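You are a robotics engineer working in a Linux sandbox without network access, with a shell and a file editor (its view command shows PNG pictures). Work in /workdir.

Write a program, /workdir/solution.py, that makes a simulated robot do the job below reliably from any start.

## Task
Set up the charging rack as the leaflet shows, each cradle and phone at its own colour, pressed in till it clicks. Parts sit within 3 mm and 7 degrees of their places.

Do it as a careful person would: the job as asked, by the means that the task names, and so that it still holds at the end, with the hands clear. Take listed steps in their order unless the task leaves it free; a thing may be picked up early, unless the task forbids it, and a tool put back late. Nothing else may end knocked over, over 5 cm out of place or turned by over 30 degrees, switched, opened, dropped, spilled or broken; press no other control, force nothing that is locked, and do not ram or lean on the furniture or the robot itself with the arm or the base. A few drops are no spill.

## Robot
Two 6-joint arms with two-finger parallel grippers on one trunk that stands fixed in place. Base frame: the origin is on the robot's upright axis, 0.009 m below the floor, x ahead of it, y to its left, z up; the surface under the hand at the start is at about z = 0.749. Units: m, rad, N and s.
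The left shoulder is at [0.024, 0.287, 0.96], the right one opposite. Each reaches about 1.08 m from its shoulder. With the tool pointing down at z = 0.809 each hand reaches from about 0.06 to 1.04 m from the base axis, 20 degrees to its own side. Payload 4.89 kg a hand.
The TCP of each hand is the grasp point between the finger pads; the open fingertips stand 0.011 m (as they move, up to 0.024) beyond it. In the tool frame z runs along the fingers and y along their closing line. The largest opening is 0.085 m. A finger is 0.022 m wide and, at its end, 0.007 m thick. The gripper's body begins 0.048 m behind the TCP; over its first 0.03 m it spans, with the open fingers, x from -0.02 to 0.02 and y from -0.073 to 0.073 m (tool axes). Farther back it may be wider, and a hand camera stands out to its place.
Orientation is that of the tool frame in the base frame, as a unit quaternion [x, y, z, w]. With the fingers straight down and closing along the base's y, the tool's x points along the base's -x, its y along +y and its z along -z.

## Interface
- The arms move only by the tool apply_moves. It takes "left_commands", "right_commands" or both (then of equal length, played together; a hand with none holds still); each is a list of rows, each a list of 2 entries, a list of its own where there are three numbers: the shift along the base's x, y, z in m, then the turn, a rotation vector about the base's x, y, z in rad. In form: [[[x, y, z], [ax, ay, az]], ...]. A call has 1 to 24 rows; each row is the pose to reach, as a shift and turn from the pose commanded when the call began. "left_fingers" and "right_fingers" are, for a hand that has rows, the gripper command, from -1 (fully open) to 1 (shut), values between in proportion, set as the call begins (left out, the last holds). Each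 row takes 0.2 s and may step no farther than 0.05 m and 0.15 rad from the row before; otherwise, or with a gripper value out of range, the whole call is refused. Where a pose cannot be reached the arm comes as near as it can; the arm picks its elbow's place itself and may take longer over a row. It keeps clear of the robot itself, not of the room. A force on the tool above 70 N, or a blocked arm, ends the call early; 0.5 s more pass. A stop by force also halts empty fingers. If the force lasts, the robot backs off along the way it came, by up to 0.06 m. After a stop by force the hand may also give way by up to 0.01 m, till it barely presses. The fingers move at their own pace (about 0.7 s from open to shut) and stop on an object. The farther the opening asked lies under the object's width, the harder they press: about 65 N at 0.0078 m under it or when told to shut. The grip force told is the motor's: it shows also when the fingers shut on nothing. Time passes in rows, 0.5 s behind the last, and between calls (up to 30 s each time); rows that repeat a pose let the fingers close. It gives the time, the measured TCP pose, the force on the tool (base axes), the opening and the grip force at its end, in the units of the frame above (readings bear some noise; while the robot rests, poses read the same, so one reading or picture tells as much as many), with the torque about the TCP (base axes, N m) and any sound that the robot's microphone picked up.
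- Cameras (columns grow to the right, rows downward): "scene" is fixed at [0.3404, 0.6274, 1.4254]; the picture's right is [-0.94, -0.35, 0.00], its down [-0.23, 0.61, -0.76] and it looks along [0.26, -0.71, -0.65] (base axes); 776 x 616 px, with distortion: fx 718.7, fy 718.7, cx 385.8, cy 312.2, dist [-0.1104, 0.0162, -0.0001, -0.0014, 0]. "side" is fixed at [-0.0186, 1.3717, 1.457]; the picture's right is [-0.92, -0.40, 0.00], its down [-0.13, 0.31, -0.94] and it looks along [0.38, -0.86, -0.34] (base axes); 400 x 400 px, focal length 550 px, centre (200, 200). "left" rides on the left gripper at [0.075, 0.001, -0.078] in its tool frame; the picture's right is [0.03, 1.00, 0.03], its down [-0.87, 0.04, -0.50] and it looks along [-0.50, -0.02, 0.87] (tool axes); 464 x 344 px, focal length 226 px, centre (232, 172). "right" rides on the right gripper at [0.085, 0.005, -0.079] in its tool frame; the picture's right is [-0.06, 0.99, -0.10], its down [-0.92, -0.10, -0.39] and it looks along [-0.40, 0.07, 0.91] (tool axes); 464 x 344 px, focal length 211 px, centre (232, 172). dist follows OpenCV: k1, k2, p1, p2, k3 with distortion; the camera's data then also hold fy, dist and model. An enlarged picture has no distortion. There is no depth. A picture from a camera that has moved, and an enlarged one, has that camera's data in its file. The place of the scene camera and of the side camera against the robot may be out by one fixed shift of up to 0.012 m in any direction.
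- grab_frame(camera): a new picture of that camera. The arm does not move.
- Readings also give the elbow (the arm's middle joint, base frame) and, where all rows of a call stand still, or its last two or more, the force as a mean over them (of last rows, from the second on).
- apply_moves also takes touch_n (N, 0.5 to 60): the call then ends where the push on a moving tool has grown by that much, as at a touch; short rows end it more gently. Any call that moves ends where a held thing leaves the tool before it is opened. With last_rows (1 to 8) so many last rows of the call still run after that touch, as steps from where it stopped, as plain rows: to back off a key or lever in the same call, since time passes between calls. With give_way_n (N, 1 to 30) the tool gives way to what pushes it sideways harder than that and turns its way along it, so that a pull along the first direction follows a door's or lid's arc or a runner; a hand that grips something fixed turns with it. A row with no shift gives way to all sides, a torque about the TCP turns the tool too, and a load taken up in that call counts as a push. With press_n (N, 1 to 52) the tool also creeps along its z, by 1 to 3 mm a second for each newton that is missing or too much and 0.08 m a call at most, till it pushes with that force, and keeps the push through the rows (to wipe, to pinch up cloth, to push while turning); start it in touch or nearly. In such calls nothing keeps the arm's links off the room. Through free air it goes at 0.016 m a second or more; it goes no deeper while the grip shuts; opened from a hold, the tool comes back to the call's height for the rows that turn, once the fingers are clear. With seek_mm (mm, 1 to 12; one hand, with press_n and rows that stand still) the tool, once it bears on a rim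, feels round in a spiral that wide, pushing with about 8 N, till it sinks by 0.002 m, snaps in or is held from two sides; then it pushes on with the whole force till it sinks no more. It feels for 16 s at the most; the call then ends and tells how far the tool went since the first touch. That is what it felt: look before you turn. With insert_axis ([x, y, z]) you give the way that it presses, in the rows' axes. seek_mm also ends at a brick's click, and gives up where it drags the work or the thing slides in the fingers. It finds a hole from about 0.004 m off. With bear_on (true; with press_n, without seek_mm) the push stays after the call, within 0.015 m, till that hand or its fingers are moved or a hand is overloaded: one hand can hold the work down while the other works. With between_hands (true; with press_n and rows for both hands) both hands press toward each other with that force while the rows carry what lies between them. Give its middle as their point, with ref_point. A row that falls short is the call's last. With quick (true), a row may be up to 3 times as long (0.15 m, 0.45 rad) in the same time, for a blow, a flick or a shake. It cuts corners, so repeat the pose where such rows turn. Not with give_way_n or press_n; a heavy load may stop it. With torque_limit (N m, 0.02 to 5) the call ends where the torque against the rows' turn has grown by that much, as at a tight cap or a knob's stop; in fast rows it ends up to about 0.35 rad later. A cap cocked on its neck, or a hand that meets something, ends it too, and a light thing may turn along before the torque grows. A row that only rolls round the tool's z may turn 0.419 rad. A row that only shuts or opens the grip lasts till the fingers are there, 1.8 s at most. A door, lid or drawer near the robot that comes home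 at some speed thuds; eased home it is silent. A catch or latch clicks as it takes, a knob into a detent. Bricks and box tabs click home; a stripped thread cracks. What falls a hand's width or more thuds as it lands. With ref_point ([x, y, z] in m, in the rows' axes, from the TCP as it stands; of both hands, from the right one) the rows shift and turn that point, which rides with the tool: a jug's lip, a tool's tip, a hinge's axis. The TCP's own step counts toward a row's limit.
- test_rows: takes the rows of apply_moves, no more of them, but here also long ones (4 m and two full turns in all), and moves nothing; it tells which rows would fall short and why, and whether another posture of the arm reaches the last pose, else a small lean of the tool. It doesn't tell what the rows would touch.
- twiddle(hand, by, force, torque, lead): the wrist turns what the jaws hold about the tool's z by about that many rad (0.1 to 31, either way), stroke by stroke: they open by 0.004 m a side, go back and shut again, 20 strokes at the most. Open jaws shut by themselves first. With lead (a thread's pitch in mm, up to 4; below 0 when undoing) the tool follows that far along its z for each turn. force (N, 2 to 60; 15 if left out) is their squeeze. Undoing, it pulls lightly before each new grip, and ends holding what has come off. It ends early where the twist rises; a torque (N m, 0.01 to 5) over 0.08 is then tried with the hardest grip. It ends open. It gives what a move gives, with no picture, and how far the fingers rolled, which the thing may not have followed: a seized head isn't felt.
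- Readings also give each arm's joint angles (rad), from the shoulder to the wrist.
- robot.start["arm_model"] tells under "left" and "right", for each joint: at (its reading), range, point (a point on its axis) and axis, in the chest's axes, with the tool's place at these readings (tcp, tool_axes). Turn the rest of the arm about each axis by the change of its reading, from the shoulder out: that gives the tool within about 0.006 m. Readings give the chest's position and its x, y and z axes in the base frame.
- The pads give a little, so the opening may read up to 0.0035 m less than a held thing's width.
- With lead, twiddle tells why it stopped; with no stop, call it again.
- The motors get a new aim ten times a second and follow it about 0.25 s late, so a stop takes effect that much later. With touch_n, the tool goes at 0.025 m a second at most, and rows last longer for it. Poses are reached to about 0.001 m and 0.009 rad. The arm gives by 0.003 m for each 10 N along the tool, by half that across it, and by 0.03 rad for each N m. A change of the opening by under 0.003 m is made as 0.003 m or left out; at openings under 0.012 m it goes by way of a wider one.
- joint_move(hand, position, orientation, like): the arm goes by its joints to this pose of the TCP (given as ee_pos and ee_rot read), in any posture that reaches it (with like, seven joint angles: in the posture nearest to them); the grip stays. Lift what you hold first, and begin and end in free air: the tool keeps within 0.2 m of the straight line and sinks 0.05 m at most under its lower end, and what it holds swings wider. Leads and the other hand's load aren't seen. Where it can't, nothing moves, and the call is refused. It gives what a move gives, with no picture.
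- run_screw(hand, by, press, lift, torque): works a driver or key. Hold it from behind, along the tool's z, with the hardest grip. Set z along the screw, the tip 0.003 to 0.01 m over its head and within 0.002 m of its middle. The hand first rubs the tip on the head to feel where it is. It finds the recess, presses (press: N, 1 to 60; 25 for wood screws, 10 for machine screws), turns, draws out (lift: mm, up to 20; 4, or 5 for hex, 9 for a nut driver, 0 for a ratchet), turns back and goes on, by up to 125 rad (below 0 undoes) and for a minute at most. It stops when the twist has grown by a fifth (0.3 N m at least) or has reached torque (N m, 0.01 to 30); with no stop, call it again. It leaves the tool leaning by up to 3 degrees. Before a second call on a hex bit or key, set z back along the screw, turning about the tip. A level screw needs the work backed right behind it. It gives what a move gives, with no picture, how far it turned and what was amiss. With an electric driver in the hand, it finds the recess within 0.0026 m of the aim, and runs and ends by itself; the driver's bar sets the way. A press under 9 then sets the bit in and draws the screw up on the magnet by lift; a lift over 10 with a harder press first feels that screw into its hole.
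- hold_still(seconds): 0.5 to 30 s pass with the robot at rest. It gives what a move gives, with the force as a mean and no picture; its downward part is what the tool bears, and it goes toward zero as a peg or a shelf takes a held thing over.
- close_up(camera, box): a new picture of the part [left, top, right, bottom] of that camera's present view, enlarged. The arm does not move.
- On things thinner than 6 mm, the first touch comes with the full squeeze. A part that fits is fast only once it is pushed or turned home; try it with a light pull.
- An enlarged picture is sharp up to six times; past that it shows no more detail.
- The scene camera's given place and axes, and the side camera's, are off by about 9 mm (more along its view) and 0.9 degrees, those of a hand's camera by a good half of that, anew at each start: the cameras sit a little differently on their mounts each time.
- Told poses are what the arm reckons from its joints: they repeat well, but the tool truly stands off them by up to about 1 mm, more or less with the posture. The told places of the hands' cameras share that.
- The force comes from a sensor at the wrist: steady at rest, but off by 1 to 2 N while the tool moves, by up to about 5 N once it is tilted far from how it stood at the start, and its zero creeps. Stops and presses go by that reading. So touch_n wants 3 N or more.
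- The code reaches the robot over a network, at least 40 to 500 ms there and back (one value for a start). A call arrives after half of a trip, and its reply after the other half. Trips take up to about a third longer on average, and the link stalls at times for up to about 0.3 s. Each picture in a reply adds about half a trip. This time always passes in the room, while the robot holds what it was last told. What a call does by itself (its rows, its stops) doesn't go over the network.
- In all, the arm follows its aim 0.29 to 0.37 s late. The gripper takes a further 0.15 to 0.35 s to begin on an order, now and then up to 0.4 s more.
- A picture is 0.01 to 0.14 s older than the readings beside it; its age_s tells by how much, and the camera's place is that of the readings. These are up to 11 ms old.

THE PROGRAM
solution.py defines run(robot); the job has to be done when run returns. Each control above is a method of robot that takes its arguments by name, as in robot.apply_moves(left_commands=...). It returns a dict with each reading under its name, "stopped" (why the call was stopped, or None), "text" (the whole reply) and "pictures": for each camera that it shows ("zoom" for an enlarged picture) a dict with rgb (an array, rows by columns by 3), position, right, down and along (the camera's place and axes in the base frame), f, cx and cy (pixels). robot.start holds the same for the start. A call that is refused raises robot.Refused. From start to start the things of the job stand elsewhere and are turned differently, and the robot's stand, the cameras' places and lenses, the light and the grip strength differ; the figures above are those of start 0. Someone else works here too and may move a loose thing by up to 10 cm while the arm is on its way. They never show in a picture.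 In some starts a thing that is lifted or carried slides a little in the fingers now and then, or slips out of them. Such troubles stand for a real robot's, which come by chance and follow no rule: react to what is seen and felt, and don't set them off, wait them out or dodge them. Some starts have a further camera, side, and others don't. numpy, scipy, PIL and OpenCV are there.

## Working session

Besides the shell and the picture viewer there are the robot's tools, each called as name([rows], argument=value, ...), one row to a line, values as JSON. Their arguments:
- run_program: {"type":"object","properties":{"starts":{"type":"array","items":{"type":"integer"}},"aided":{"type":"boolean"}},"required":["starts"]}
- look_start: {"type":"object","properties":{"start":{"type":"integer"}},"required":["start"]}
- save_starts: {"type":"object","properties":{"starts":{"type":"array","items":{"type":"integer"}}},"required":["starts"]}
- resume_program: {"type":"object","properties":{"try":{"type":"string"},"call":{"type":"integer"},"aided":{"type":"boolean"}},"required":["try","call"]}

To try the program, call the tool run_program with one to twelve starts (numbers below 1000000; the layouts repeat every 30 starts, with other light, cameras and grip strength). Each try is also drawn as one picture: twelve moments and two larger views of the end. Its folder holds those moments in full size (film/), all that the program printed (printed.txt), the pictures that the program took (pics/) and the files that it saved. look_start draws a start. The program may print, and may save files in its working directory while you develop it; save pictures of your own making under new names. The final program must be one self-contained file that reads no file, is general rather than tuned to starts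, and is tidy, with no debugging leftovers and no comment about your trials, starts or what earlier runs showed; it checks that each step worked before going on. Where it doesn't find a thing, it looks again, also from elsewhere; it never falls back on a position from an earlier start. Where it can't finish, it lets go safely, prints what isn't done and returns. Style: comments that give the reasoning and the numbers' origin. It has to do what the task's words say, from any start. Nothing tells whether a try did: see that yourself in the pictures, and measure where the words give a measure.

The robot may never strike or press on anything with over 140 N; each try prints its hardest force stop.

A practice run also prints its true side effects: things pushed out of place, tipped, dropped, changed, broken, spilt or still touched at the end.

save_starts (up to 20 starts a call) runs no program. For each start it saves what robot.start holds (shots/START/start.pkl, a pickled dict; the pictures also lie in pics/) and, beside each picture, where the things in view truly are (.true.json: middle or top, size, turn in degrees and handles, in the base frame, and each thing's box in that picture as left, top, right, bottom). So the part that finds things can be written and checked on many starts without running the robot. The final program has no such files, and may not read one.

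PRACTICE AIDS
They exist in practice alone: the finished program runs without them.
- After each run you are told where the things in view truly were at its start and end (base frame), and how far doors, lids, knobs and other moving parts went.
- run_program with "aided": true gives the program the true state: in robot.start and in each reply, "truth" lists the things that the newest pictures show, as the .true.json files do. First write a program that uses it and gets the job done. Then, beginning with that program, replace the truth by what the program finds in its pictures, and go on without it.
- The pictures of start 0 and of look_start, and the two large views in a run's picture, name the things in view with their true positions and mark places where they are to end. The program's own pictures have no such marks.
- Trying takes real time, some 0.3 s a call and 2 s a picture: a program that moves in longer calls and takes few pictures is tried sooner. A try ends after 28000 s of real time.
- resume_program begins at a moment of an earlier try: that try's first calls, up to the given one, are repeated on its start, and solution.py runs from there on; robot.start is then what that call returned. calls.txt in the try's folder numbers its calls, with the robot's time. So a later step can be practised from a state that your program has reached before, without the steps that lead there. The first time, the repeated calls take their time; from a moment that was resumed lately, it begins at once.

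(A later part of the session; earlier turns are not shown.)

run_program(starts=[153,154,167,160,161,162,163,164,166,168], aided=true)

```text
start 153: the program ran to its end; ended at 1581 s after 764 calls; force stops 0; side effects: none; picture: runs/026_start153/film.png
truly, at the start (base frame, m): grey divider middle [0.631, 0.015, 0.784], turned 120.0 degrees; grey divider middle [0.693, 0.017, 0.784], turned 134.0 degrees; grey divider middle [0.722, -0.01, 0.784], turned 155.0 degrees; grey divider middle [0.776, -0.009, 0.784], turned -51.0 degrees; grey divider middle [0.824, -0.007, 0.784], turned -50.0 degrees; grey divider middle [0.863, -0.027, 0.784], turned 168.0 degrees; red cradle middle [0.616, -0.259, 0.767], turned -126.0 degrees; red phone middle [0.714, -0.45, 0.819], turned 83.0 degrees; orange cradle middle [0.605, -0.314, 0.767], turned 36.0 degrees; orange phone middle [0.766, -0.461, 0.819], turned 167.0 degrees; yellow cradle middle [0.644, -0.068, 0.767], turned -65.0 degrees; yellow phone middle [0.61, -0.428, 0.819], turned 129.0 degrees; green cradle middle [0.674, -0.205, 0.767], turned 107.0 degrees; green phone middle [0.662, -0.439, 0.819], turned -12.0 degrees; pink cradle middle [0.622, -0.145, 0.767], turned 66.0 degrees; pink phone middle [0.538, -0.411, 0.819], turned 161.0 degrees
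truly, at the end (base frame, m): grey divider middle [0.757, -0.35, 0.796], turned 78.0 degrees; grey divider middle [0.766, -0.305, 0.796], turned 78.0 degrees; grey divider middle [0.776, -0.259, 0.796], turned 78.0 degrees; grey divider middle [0.785, -0.214, 0.796], turned -102.0 degrees; grey divider middle [0.795, -0.169, 0.796], turned -102.0 degrees; grey divider middle [0.804, -0.123, 0.796], turned -102.0 degrees; red cradle middle [0.799, -0.146, 0.778], turned -102.0 degrees; red phone middle [0.799, -0.146, 0.842], turned -102.0 degrees; orange cradle middle [0.79, -0.191, 0.778], turned 78.0 degrees; orange phone middle [0.79, -0.191, 0.842], turned -102.0 degrees; yellow cradle middle [0.78, -0.237, 0.778], turned -102.0 degrees; yellow phone middle [0.78, -0.237, 0.842], turned -102.0 degrees; green cradle middle [0.771, -0.282, 0.778], turned 78.0 degrees; green phone middle [0.771, -0.282, 0.842], turned -101.0 degrees; pink cradle middle [0.761, -0.327, 0.778], turned 78.0 degrees; pink phone middle [0.761, -0.327, 0.842], turned -102.0 degrees
VERDICT 16 []

start 154: the program ran to its end; ended at 1768 s after 712 calls; force stops 0; side effects: none; picture: runs/026_start154/film.png
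truly, at the start (base frame, m): grey divider middle [0.424, 0.219, 0.784], turned 141.0 degrees; grey divider middle [0.473, 0.233, 0.784], turned 141.0 degrees; grey divider middle [0.51, 0.211, 0.784], turned -178.0 degrees; grey divider middle [0.538, 0.224, 0.784], turned 177.0 degrees; grey divider middle [0.603, 0.232, 0.784], turned -44.0 degrees; grey divider middle [0.654, 0.215, 0.784], turned 177.0 degrees; red cradle middle [0.44, 0.001, 0.767], turned -91.0 degrees; red phone middle [0.441, -0.231, 0.818], turned 2.0 degrees; orange cradle middle [0.43, 0.05, 0.767], turned 80.0 degrees; orange phone middle [0.661, -0.22, 0.818], turned -47.0 degrees; yellow cradle middle [0.445, 0.117, 0.767], turned 85.0 degrees; yellow phone middle [0.599, -0.226, 0.818], turned 132.0 degrees; green cradle middle [0.44, -0.135, 0.767], turned -15.0 degrees; green phone middle [0.541, -0.223, 0.818], turned 111.0 degrees; pink cradle middle [0.469, -0.042, 0.767], turned 100.0 degrees; pink phone middle [0.494, -0.229, 0.818], turned -178.0 degrees
truly, at the end (base frame, m): grey divider middle [0.612, -0.029, 0.795], turned 92.0 degrees; grey divider middle [0.614, -0.074, 0.795], turned 92.0 degrees; grey divider middle [0.607, 0.109, 0.795], turned -88.0 degrees; grey divider middle [0.609, 0.064, 0.795], turned 92.0 degrees; grey divider middle [0.615, -0.117, 0.795], turned -88.0 degrees; grey divider middle [0.611, 0.017, 0.795], turned -88.0 degrees; red cradle middle [0.608, 0.086, 0.778], turned -88.0 degrees; red phone middle [0.608, 0.086, 0.841], turned -88.0 degrees; orange cradle middle [0.609, 0.04, 0.778], turned 92.0 degrees; orange phone middle [0.609, 0.04, 0.841], turned -88.0 degrees; yellow cradle middle [0.611, -0.005, 0.778], turned 92.0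 degrees; yellow phone middle [0.611, -0.005, 0.841], turned -88.0 degrees; green cradle middle [0.613, -0.051, 0.778], turned 92.0 degrees; green phone middle [0.613, -0.051, 0.841], turned -88.0 degrees; pink cradle middle [0.614, -0.097, 0.778], turned 92.0 degrees; pink phone middle [0.614, -0.097, 0.841], turned -88.0 degrees
VERDICT 16 [('grey divider', np.float64(3.7), 1, 7)]

start 167: the program ran to its end; ended at 1495 s after 753 calls; force stops 0; side effects: none; picture: runs/026_start167/film.png
truly, at the start (base frame, m): grey divider middle [0.555, 0.236, 0.782], turned -172.0 degrees; grey divider middle [0.613, 0.222, 0.782], turned 141.0 degrees; grey divider middle [0.649, 0.211, 0.782], turned 172.0 degrees; grey divider middle [0.693, 0.206, 0.782], turned -148.0 degrees; grey divider middle [0.749, 0.201, 0.782], turned 168.0 degrees; grey divider middle [0.793, 0.167, 0.782], turned 159.0 degrees; red cradle middle [0.579, 0.044, 0.765], turned -109.0 degrees; red phone middle [0.666, -0.236, 0.817], turned -66.0 degrees; orange cradle middle [0.561, 0.0, 0.765], turned -98.0 degrees; orange phone middle [0.718, -0.243, 0.817], turned -51.0 degrees; yellow cradle middle [0.533, -0.093, 0.765], turned -66.0 degrees; yellow phone middle [0.614, -0.229, 0.817], turned -8.0 degrees; green cradle middle [0.557, 0.106, 0.765], turned 98.0 degrees; green phone middle [0.561, -0.223, 0.817], turned 107.0 degrees; pink cradle middle [0.548, -0.036, 0.765], turned 88.0 degrees; pink phone middle [0.509, -0.216, 0.817], turned -8.0 degrees
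truly, at the end (base frame, m): grey divider middle [0.712, -0.043, 0.794], turned -97.0 degrees; grey divider middle [0.706, -0.089, 0.794], turned 83.0 degrees; grey divider middle [0.729, 0.094, 0.794], turned -97.0 degrees; grey divider middle [0.7, -0.135, 0.794], turned -97.0 degrees; grey divider middle [0.724, 0.048, 0.794], turned 83.0 degrees; grey divider middle [0.718, 0.002, 0.794], turned 83.0 degrees; red cradle middle [0.727, 0.071, 0.776], turned -98.0 degrees; red phone middle [0.727, 0.071, 0.84], turned -97.0 degrees; orange cradle middle [0.721, 0.025, 0.776], turned -98.0 degrees; orange phone middle [0.721, 0.025, 0.84], turned -97.0 degrees; yellow cradle middle [0.715, -0.02, 0.776], turned -97.0 degrees; yellow phone middle [0.715, -0.02, 0.84], turned -97.0 degrees; green cradle middle [0.709, -0.066, 0.776], turned 83.0 degrees; green phone middle [0.709, -0.066, 0.84], turned -98.0 degrees; pink cradle middle [0.703, -0.112, 0.776], turned 83.0 degrees; pink phone middle [0.703, -0.112, 0.84], turned -98.0 degrees
VERDICT 16 []

start 160: the program ran to its end; ended at 2360 s after 1004 calls; force stops 0; side effects: none; picture: runs/026_start160/film.png
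truly, at the start (base frame, m): grey divider middle [0.416, 0.179, 0.783], turned -136.0 degrees; grey divider middle [0.459, 0.19, 0.783], turned 63.0 degrees; grey divider middle [0.501, 0.201, 0.783], turned -165.0 degrees; grey divider middle [0.545, 0.232, 0.783], turned 167.0 degrees; grey divider middle [0.602, 0.213, 0.783], turned -163.0 degrees; grey divider middle [0.619, 0.233, 0.783], turned -166.0 degrees; red cradle middle [0.494, -0.091, 0.766], turned 91.0 degrees; red phone middle [0.625, -0.213, 0.817], turned -112.0 degrees; orange cradle middle [0.469, 0.019, 0.766], turned 111.0 degrees; orange phone middle [0.686, -0.203, 0.817], turned 15.0 degrees; yellow cradle middle [0.522, -0.15, 0.766], turned 92.0 degrees; yellow phone middle [0.515, -0.262, 0.817], turned -165.0 degrees; green cradle middle [0.464, 0.085, 0.766], turned 108.0 degrees; green phone middle [0.579, -0.222, 0.817], turned -104.0 degrees; pink cradle middle [0.48, -0.042, 0.766], turned 108.0 degrees; pink phone middle [0.737, -0.19, 0.817], turned 63.0 degrees
truly, at the end (base frame, m): grey divider middle [0.666, -0.053, 0.795], turned -75.0 degrees; grey divider middle [0.678, -0.097, 0.795], turned 105.0 degrees; grey divider middle [0.618, 0.124, 0.795], turned -75.0 degrees; grey divider middle [0.631, 0.08, 0.795], turned -75.0 degrees; grey divider middle [0.655, -0.009, 0.795], turned 105.0 degrees; grey divider middle [0.643, 0.035, 0.795], turned -75.0 degrees; red cradle middle [0.625, 0.102, 0.777], turned 105.0 degrees; red phone middle [0.625, 0.102, 0.84], turned -75.0 degrees; orange cradle middle [0.636, 0.058, 0.777], turned 105.0 degrees; orange phone middle [0.636, 0.058, 0.84], turned -75.0 degrees; yellow cradle middle [0.648, 0.013, 0.777], turned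 105.0 degrees; yellow phone middle [0.648, 0.013, 0.84], turned -75.0 degrees; green cradle middle [0.66, -0.031, 0.777], turned 105.0 degrees; green phone middle [0.66, -0.031, 0.84], turned -75.0 degrees; pink cradle middle [0.672, -0.075, 0.777], turned 105.0 degrees; pink phone middle [0.672, -0.075, 0.84], turned -75.0 degrees
VERDICT 16 []

start 161: the program ran to its end; ended at 1355 s after 665 calls; force stops 0; side effects: none; picture: runs/026_start161/film.png
truly, at the start (base frame, m): grey divider middle [0.357, 0.192, 0.768], turned -170.0 degrees; grey divider middle [0.397, 0.211, 0.768], turned -126.0 degrees; grey divider middle [0.442, 0.208, 0.768], turned -170.0 degrees; grey divider middle [0.485, 0.216, 0.768], turned -122.0 degrees; grey divider middle [0.528, 0.223, 0.768], turned -170.0 degrees; grey divider middle [0.575, 0.235, 0.768], turned 52.0 degrees; red cradle middle [0.41, -0.072, 0.751], turned 114.0 degrees; red phone middle [0.654, -0.195, 0.802], turned -84.0 degrees; orange cradle middle [0.424, -0.016, 0.751], turned 123.0 degrees; orange phone middle [0.593, -0.205, 0.802], turned -170.0 degrees; yellow cradle middle [0.413, 0.024, 0.751], turned 118.0 degrees; yellow phone middle [0.44, -0.233, 0.802], turned 53.0 degrees; green cradle middle [0.403, 0.112, 0.751], turned 103.0 degrees; green phone middle [0.536, -0.213, 0.802], turned -117.0 degrees; pink cradle middle [0.433, -0.131, 0.751], turned -28.0 degrees; pink phone middle [0.491, -0.224, 0.802], turned -170.0 degrees
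truly, at the end (base frame, m): grey divider middle [0.57, 0.034, 0.779], turned -80.0 degrees; grey divider middle [0.586, -0.055, 0.779], turned -80.0 degrees; grey divider middle [0.561, 0.078, 0.779], turned -79.0 degrees; grey divider middle [0.594, -0.099, 0.779], turned -80.0 degrees; grey divider middle [0.553, 0.123, 0.779], turned -79.0 degrees; grey divider middle [0.578, -0.011, 0.779], turned 100.0 degrees; red cradle middle [0.557, 0.101, 0.762], turned 100.0 degrees; red phone middle [0.557, 0.101, 0.825], turned -80.0 degrees; orange cradle middle [0.565, 0.056, 0.762], turned -80.0 degrees; orange phone middle [0.565, 0.056, 0.825], turned -80.0 degrees; yellow cradle middle [0.573, 0.012, 0.762], turned -80.0 degrees; yellow phone middle [0.573, 0.012, 0.825], turned -80.0 degrees; green cradle middle [0.582, -0.033, 0.762], turned 100.0 degrees; green phone middle [0.582, -0.033, 0.825], turned -79.0 degrees; pink cradle middle [0.59, -0.077, 0.762], turned -79.0 degrees; pink phone middle [0.59, -0.077, 0.825], turned -80.0 degrees
VERDICT 16 []

start 162: the program ran to its end; ended at 1385 s after 700 calls; force stops 0; side effects: none; picture: runs/026_start162/film.png
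truly, at the start (base frame, m): grey divider middle [0.728, 0.267, 0.781], turned 29.0 degrees; grey divider middle [0.786, 0.239, 0.781], turned 179.0 degrees; grey divider middle [0.814, 0.251, 0.781], turned 16.0 degrees; grey divider middle [0.85, 0.271, 0.781], turned 33.0 degrees; grey divider middle [0.899, 0.248, 0.781], turned 178.0 degrees; grey divider middle [0.951, 0.221, 0.781], turned -175.0 degrees; red cradle middle [0.76, 0.03, 0.764], turned 102.0 degrees; red phone middle [0.698, -0.168, 0.815], turned 62.0 degrees; orange cradle middle [0.718, -0.082, 0.764], turned -73.0 degrees; orange phone middle [0.912, -0.19, 0.815], turned 131.0 degrees; yellow cradle middle [0.751, -0.03, 0.764], turned 82.0 degrees; yellow phone middle [0.746, -0.163, 0.815], turned 172.0 degrees; green cradle middle [0.728, 0.136, 0.764], turned 81.0 degrees; green phone middle [0.869, -0.18, 0.815], turned 178.0 degrees; pink cradle middle [0.748, 0.069, 0.764], turned 96.0 degrees; pink phone middle [0.818, -0.178, 0.815], turned 125.0 degrees
truly, at the end (base frame, m): grey divider middle [0.893, -0.079, 0.792], turned 88.0 degrees; grey divider middle [0.897, 0.011, 0.792], turned 88.0 degrees; grey divider middle [0.898, 0.056, 0.792], turned 88.0 degrees; grey divider middle [0.895, -0.034, 0.792], turned 88.0 degrees; grey divider middle [0.902, 0.145, 0.792], turned -92.0 degrees; grey divider middle [0.9, 0.1, 0.792], turned -92.0 degrees; red cradle middle [0.901, 0.123, 0.776], turned 88.0 degrees; red phone middle [0.901, 0.123, 0.837], turned -92.0 degrees; orange cradle middle [0.899, 0.078, 0.776], turned -92.0 degrees; orange phone middle [0.899, 0.078, 0.837], turned -92.0 degrees; yellow cradle middle [0.897, 0.033, 0.776], turned 88.0 degrees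; yellow phone middle [0.897, 0.033, 0.837], turned -92.0 degrees; green cradle middle [0.896, -0.011, 0.776], turned 88.0 degrees; green phone middle [0.896, -0.011, 0.837], turned -92.0 degrees; pink cradle middle [0.894, -0.056, 0.776], turned -92.0 degrees; pink phone middle [0.894, -0.056, 0.837], turned -92.0 degrees
VERDICT 16 []

start 163: the program ran to its end; ended at 1546 s after 686 calls; force stops 0; side effects: none; picture: runs/026_start163/film.png
truly, at the start (base frame, m): grey divider middle [0.53, 0.214, 0.784], turned -4.0 degrees; grey divider middle [0.57, 0.209, 0.784], turned -168.0 degrees; grey divider middle [0.594, 0.206, 0.784], turned -159.0 degrees; grey divider middle [0.649, 0.225, 0.784], turned 52.0 degrees; grey divider middle [0.702, 0.239, 0.784], turned -168.0 degrees; grey divider middle [0.753, 0.247, 0.784], turned -45.0 degrees; red cradle middle [0.617, -0.133, 0.767], turned 84.0 degrees; red phone middle [0.681, -0.229, 0.82], turned -106.0 degrees; orange cradle middle [0.591, 0.041, 0.767], turned 102.0 degrees; orange phone middle [0.734, -0.218, 0.82], turned -168.0 degrees; yellow cradle middle [0.605, -0.077, 0.767], turned 104.0 degrees; yellow phone middle [0.771, -0.216, 0.82], turned -163.0 degrees; green cradle middle [0.582, -0.025, 0.767], turned 123.0 degrees; green phone middle [0.628, -0.241, 0.82], turned 65.0 degrees; pink cradle middle [0.554, 0.107, 0.767], turned -90.0 degrees; pink phone middle [0.839, -0.194, 0.82], turned -122.0 degrees
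truly, at the end (base frame, m): grey divider middle [0.773, -0.049, 0.796], turned 102.0 degrees; grey divider middle [0.753, 0.042, 0.796], turned -78.0 degrees; grey divider middle [0.743, 0.088, 0.796], turned -78.0 degrees; grey divider middle [0.783, -0.096, 0.796], turned 103.0 degrees; grey divider middle [0.733, 0.135, 0.796], turned -78.0 degrees; grey divider middle [0.763, -0.003, 0.796], turned -78.0 degrees; red cradle middle [0.738, 0.112, 0.779], turned 102.0 degrees; red phone middle [0.738, 0.112, 0.844], turned -78.0 degrees; orange cradle middle [0.748, 0.066, 0.779], turned 102.0 degrees; orange phone middle [0.748, 0.066, 0.844], turned -78.0 degrees; yellow cradle middle [0.758, 0.02, 0.779], turned 102.0 degrees; yellow phone middle [0.758, 0.02, 0.844], turned -78.0 degrees; green cradle middle [0.768, -0.027, 0.779], turned 102.0 degrees; green phone middle [0.768, -0.027, 0.844], turned -78.0 degrees; pink cradle middle [0.778, -0.073, 0.779], turned -78.0 degrees; pink phone middle [0.778, -0.073, 0.844], turned -78.0 degrees
VERDICT 16 []

start 164: the program ran to its end; ended at 1486 s after 661 calls; force stops 0; side effects: none; picture: runs/026_start164/film.png
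truly, at the start (base frame, m): grey divider middle [0.739, 0.301, 0.775], turned -17.0 degrees; grey divider middle [0.76, 0.28, 0.775], turned 177.0 degrees; grey divider middle [0.822, 0.296, 0.775], turned -43.0 degrees; grey divider middle [0.869, 0.288, 0.775], turned -179.0 degrees; grey divider middle [0.91, 0.262, 0.775], turned -172.0 degrees; grey divider middle [0.94, 0.296, 0.775], turned 26.0 degrees; red cradle middle [0.73, -0.056, 0.758], turned -105.0 degrees; red phone middle [0.819, -0.145, 0.809], turned -58.0 degrees; orange cradle middle [0.732, 0.02, 0.758], turned 99.0 degrees; orange phone middle [0.922, -0.149, 0.809], turned -142.0 degrees; yellow cradle middle [0.736, 0.13, 0.758], turned -71.0 degrees; yellow phone middle [0.768, -0.143, 0.809], turned 178.0 degrees; green cradle middle [0.731, 0.191, 0.758], turned -96.0 degrees; green phone middle [0.706, -0.149, 0.809], turned 117.0 degrees; pink cradle middle [0.748, 0.085, 0.758], turned 110.0 degrees; pink phone middle [0.871, -0.147, 0.809], turned -2.0 degrees
truly, at the end (base frame, m): grey divider middle [0.904, 0.18, 0.786], turned 87.0 degrees; grey divider middle [0.902, 0.135, 0.786], turned 88.0 degrees; grey divider middle [0.894, -0.045, 0.786], turned -92.0 degrees; grey divider middle [0.9, 0.09, 0.786], turned -92.0 degrees; grey divider middle [0.898, 0.045, 0.786], turned -93.0 degrees; grey divider middle [0.896, 0.0, 0.786], turned 87.0 degrees; red cradle middle [0.903, 0.158, 0.77], turned -93.0 degrees; red phone middle [0.903, 0.158, 0.832], turned -93.0 degrees; orange cradle middle [0.901, 0.113, 0.77], turned 87.0 degrees; orange phone middle [0.901, 0.113, 0.832], turned -93.0 degrees; yellow cradle middle [0.899, 0.068, 0.77], turned -93.0 degrees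; yellow phone middle [0.899, 0.068, 0.832], turned -92.0 degrees; green cradle middle [0.897, 0.023, 0.77], turned -92.0 degrees; green phone middle [0.897, 0.023, 0.832], turned -92.0 degrees; pink cradle middle [0.895, -0.022, 0.77], turned 88.0 degrees; pink phone middle [0.895, -0.022, 0.832], turned -92.0 degrees
VERDICT 16 []

start 166: the program ran to its end; ended at 1649 s after 754 calls; force stops 0; side effects: none; picture: runs/026_start166/film.png
truly, at the start (base frame, m): grey divider middle [0.505, 0.163, 0.765], turned -14.0 degrees; grey divider middle [0.55, 0.16, 0.765], turned -158.0 degrees; grey divider middle [0.589, 0.142, 0.765], turned -147.0 degrees; grey divider middle [0.635, 0.136, 0.765], turned -150.0 degrees; grey divider middle [0.68, 0.105, 0.765], turned 3.0 degrees; grey divider middle [0.697, 0.127, 0.765], turned 179.0 degrees; red cradle middle [0.471, -0.057, 0.748], turned -116.0 degrees; red phone middle [0.604, -0.307, 0.799], turned -14.0 degrees; orange cradle middle [0.498, 0.07, 0.748], turned -86.0 degrees; orange phone middle [0.553, -0.302, 0.799], turned -88.0 degrees; yellow cradle middle [0.463, -0.168, 0.748], turned -105.0 degrees; yellow phone middle [0.387, -0.235, 0.799], turned -139.0 degrees; green cradle middle [0.498, -0.007, 0.748], turned 82.0 degrees; green phone middle [0.454, -0.269, 0.799], turned 166.0 degrees; pink cradle middle [0.466, -0.125, 0.748], turned 67.0 degrees; pink phone middle [0.504, -0.281, 0.799], turned 166.0 degrees
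truly, at the end (base frame, m): grey divider middle [0.653, 0.019, 0.777], turned 75.0 degrees; grey divider middle [0.608, -0.155, 0.777], turned -104.0 degrees; grey divider middle [0.642, -0.025, 0.777], turned -104.0 degrees; grey divider middle [0.597, -0.199, 0.777], turned -104.0 degrees; grey divider middle [0.62, -0.112, 0.777], turned 76.0 degrees; grey divider middle [0.631, -0.068, 0.777], turned -104.0 degrees; red cradle middle [0.647, -0.003, 0.76], turned -104.0 degrees; red phone middle [0.647, -0.003, 0.822], turned -104.0 degrees; orange cradle middle [0.636, -0.046, 0.76], turned -104.0 degrees; orange phone middle [0.636, -0.046, 0.822], turned -104.0 degrees; yellow cradle middle [0.625, -0.09, 0.76], turned -105.0 degrees; yellow phone middle [0.625, -0.09, 0.822], turned -104.0 degrees; green cradle middle [0.614, -0.133, 0.76], turned 76.0 degrees; green phone middle [0.614, -0.133, 0.822], turned -104.0 degrees; pink cradle middle [0.603, -0.177, 0.76], turned 76.0 degrees; pink phone middle [0.603, -0.177, 0.822], turned -104.0 degrees
VERDICT 16 []

start 168: the program ran to its end; ended at 1314 s after 662 calls; force stops 0; side effects: none; picture: runs/026_start168/film.png
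truly, at the start (base frame, m): grey divider middle [0.593, 0.239, 0.767], turned 151.0 degrees; grey divider middle [0.632, 0.252, 0.767], turned -171.0 degrees; grey divider middle [0.674, 0.259, 0.767], turned -171.0 degrees; grey divider middle [0.716, 0.266, 0.767], turned -38.0 degrees; grey divider middle [0.758, 0.273, 0.767], turned 162.0 degrees; grey divider middle [0.8, 0.279, 0.767], turned -171.0 degrees; red cradle middle [0.672, 0.052, 0.751], turned -62.0 degrees; red phone middle [0.763, -0.158, 0.801], turned 138.0 degrees; orange cradle middle [0.648, -0.068, 0.751], turned -97.0 degrees; orange phone middle [0.713, -0.166, 0.801], turned -171.0 degrees; yellow cradle middle [0.633, 0.101, 0.751], turned -70.0 degrees; yellow phone middle [0.875, -0.135, 0.801], turned -72.0 degrees; green cradle middle [0.636, 0.167, 0.751], turned -44.0 degrees; green phone middle [0.663, -0.174, 0.801], turned 136.0 degrees; pink cradle middle [0.66, -0.013, 0.751], turned 70.0 degrees; pink phone middle [0.814, -0.15, 0.801], turned 9.0 degrees
truly, at the end (base frame, m): grey divider middle [0.809, 0.001, 0.778], turned 99.0 degrees; grey divider middle [0.795, 0.086, 0.778], turned 99.0 degrees; grey divider middle [0.788, 0.129, 0.778], turned -81.0 degrees; grey divider middle [0.808, -0.033, 0.775], turned -81.0 degrees; grey divider middle [0.802, 0.042, 0.778], turned 99.0 degrees; grey divider middle [0.781, 0.173, 0.778], turned -81.0 degrees; red cradle middle [0.784, 0.151, 0.762], turned -81.0 degrees; red phone middle [0.784, 0.151, 0.823], turned -81.0 degrees; orange cradle middle [0.791, 0.108, 0.762], turned -81.0 degrees; orange phone middle [0.791, 0.108, 0.823], turned -81.0 degrees; yellow cradle middle [0.798, 0.064, 0.762], turned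 -81.0 degrees; yellow phone middle [0.798, 0.064, 0.823], turned -81.0 degrees; green cradle middle [0.805, 0.02, 0.762], turned -81.0 degrees; green phone middle [0.805, 0.02, 0.823], turned -81.0 degrees; pink cradle middle [0.812, -0.024, 0.762], turned 99.0 degrees; pink phone middle [0.814, -0.149, 0.801], turned 9.0 degrees
Not done: the divider
Not done: the phone for bay 1 from the right
VERDICT 16 [('grey divider', np.float64(3.4), 0, 7), ('grey divider', np.float64(15.2), 0, 90), ('pink phone', np.float64(126.6), 90, 0)]
```

```bash
cd /workdir && ls && wc -l src/*.py && cat mk.sh mkd.sh && ls runs | tail -15
```

```text
b.sh
brief.py
calls.py
dev_aided.py
dev_collect.py
dev_common.py
dev_drop.py
dev_flat.py
dev_press.py
dev_run.py
dev_state.py
lab.py
lint.py
mk.sh
mkd.sh
mkresume.py
montage.py
pics
runs
shots
solution.py
src
start0
sub.py
t1.py
t10.py
t11.py
t12.py
t13.py
t14.py
t15.py
t16.py
t17.py
t18.py
t2.py
t20.py
t21.py
t22.py
t23.py
t24.py
t25.py
t26.py
t27.py
t28.py
t29.py
t3.py
t30.py
t31.py
t32.py
t33.py
t34.py
t35.py
t36.py
t37.py
t38.py
t39.py
t4.py
t40.py
t41.py
t42.py
t43.py
t44.py
t45.py
t46.py
t5.py
t6.py
t7.py
t8.py
t9.py
t_cal.py
t_find.py
t_meas.py
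t_plan.py
t_show.py
tmp
util.py
  168 src/a_head.py
  245 src/b_arm.py
   88 src/c_view.py
  143 src/d_rack.py
  116 src/e_part.py
  187 src/f_find.py
  242 src/g_plan.py
  680 src/h_job.py
 1869 total
#!/bin/sh
# usage: mk.sh [dev files]  -> solution.py   (without a dev file, the debug lines are left out)
cd /workdir
if [ -n "$1" ]; then cat src/*.py dev_common.py "$@" > solution.py; else cat src/*.py | grep -v '^ *debug(' > solution.py; fi
python3 -c "import ast;ast.parse(open('solution.py').read())"
#!/bin/sh
./mk.sh "$@" && sed -i "s/^                print('Trouble with the/                ('Trouble with the/" solution.py
025_start157
025_start158
025_start159
025_start165
025_start167
026_start153
026_start154
026_start160
026_start161
026_start162
026_start163
026_start164
026_start166
026_start167
026_start168
```

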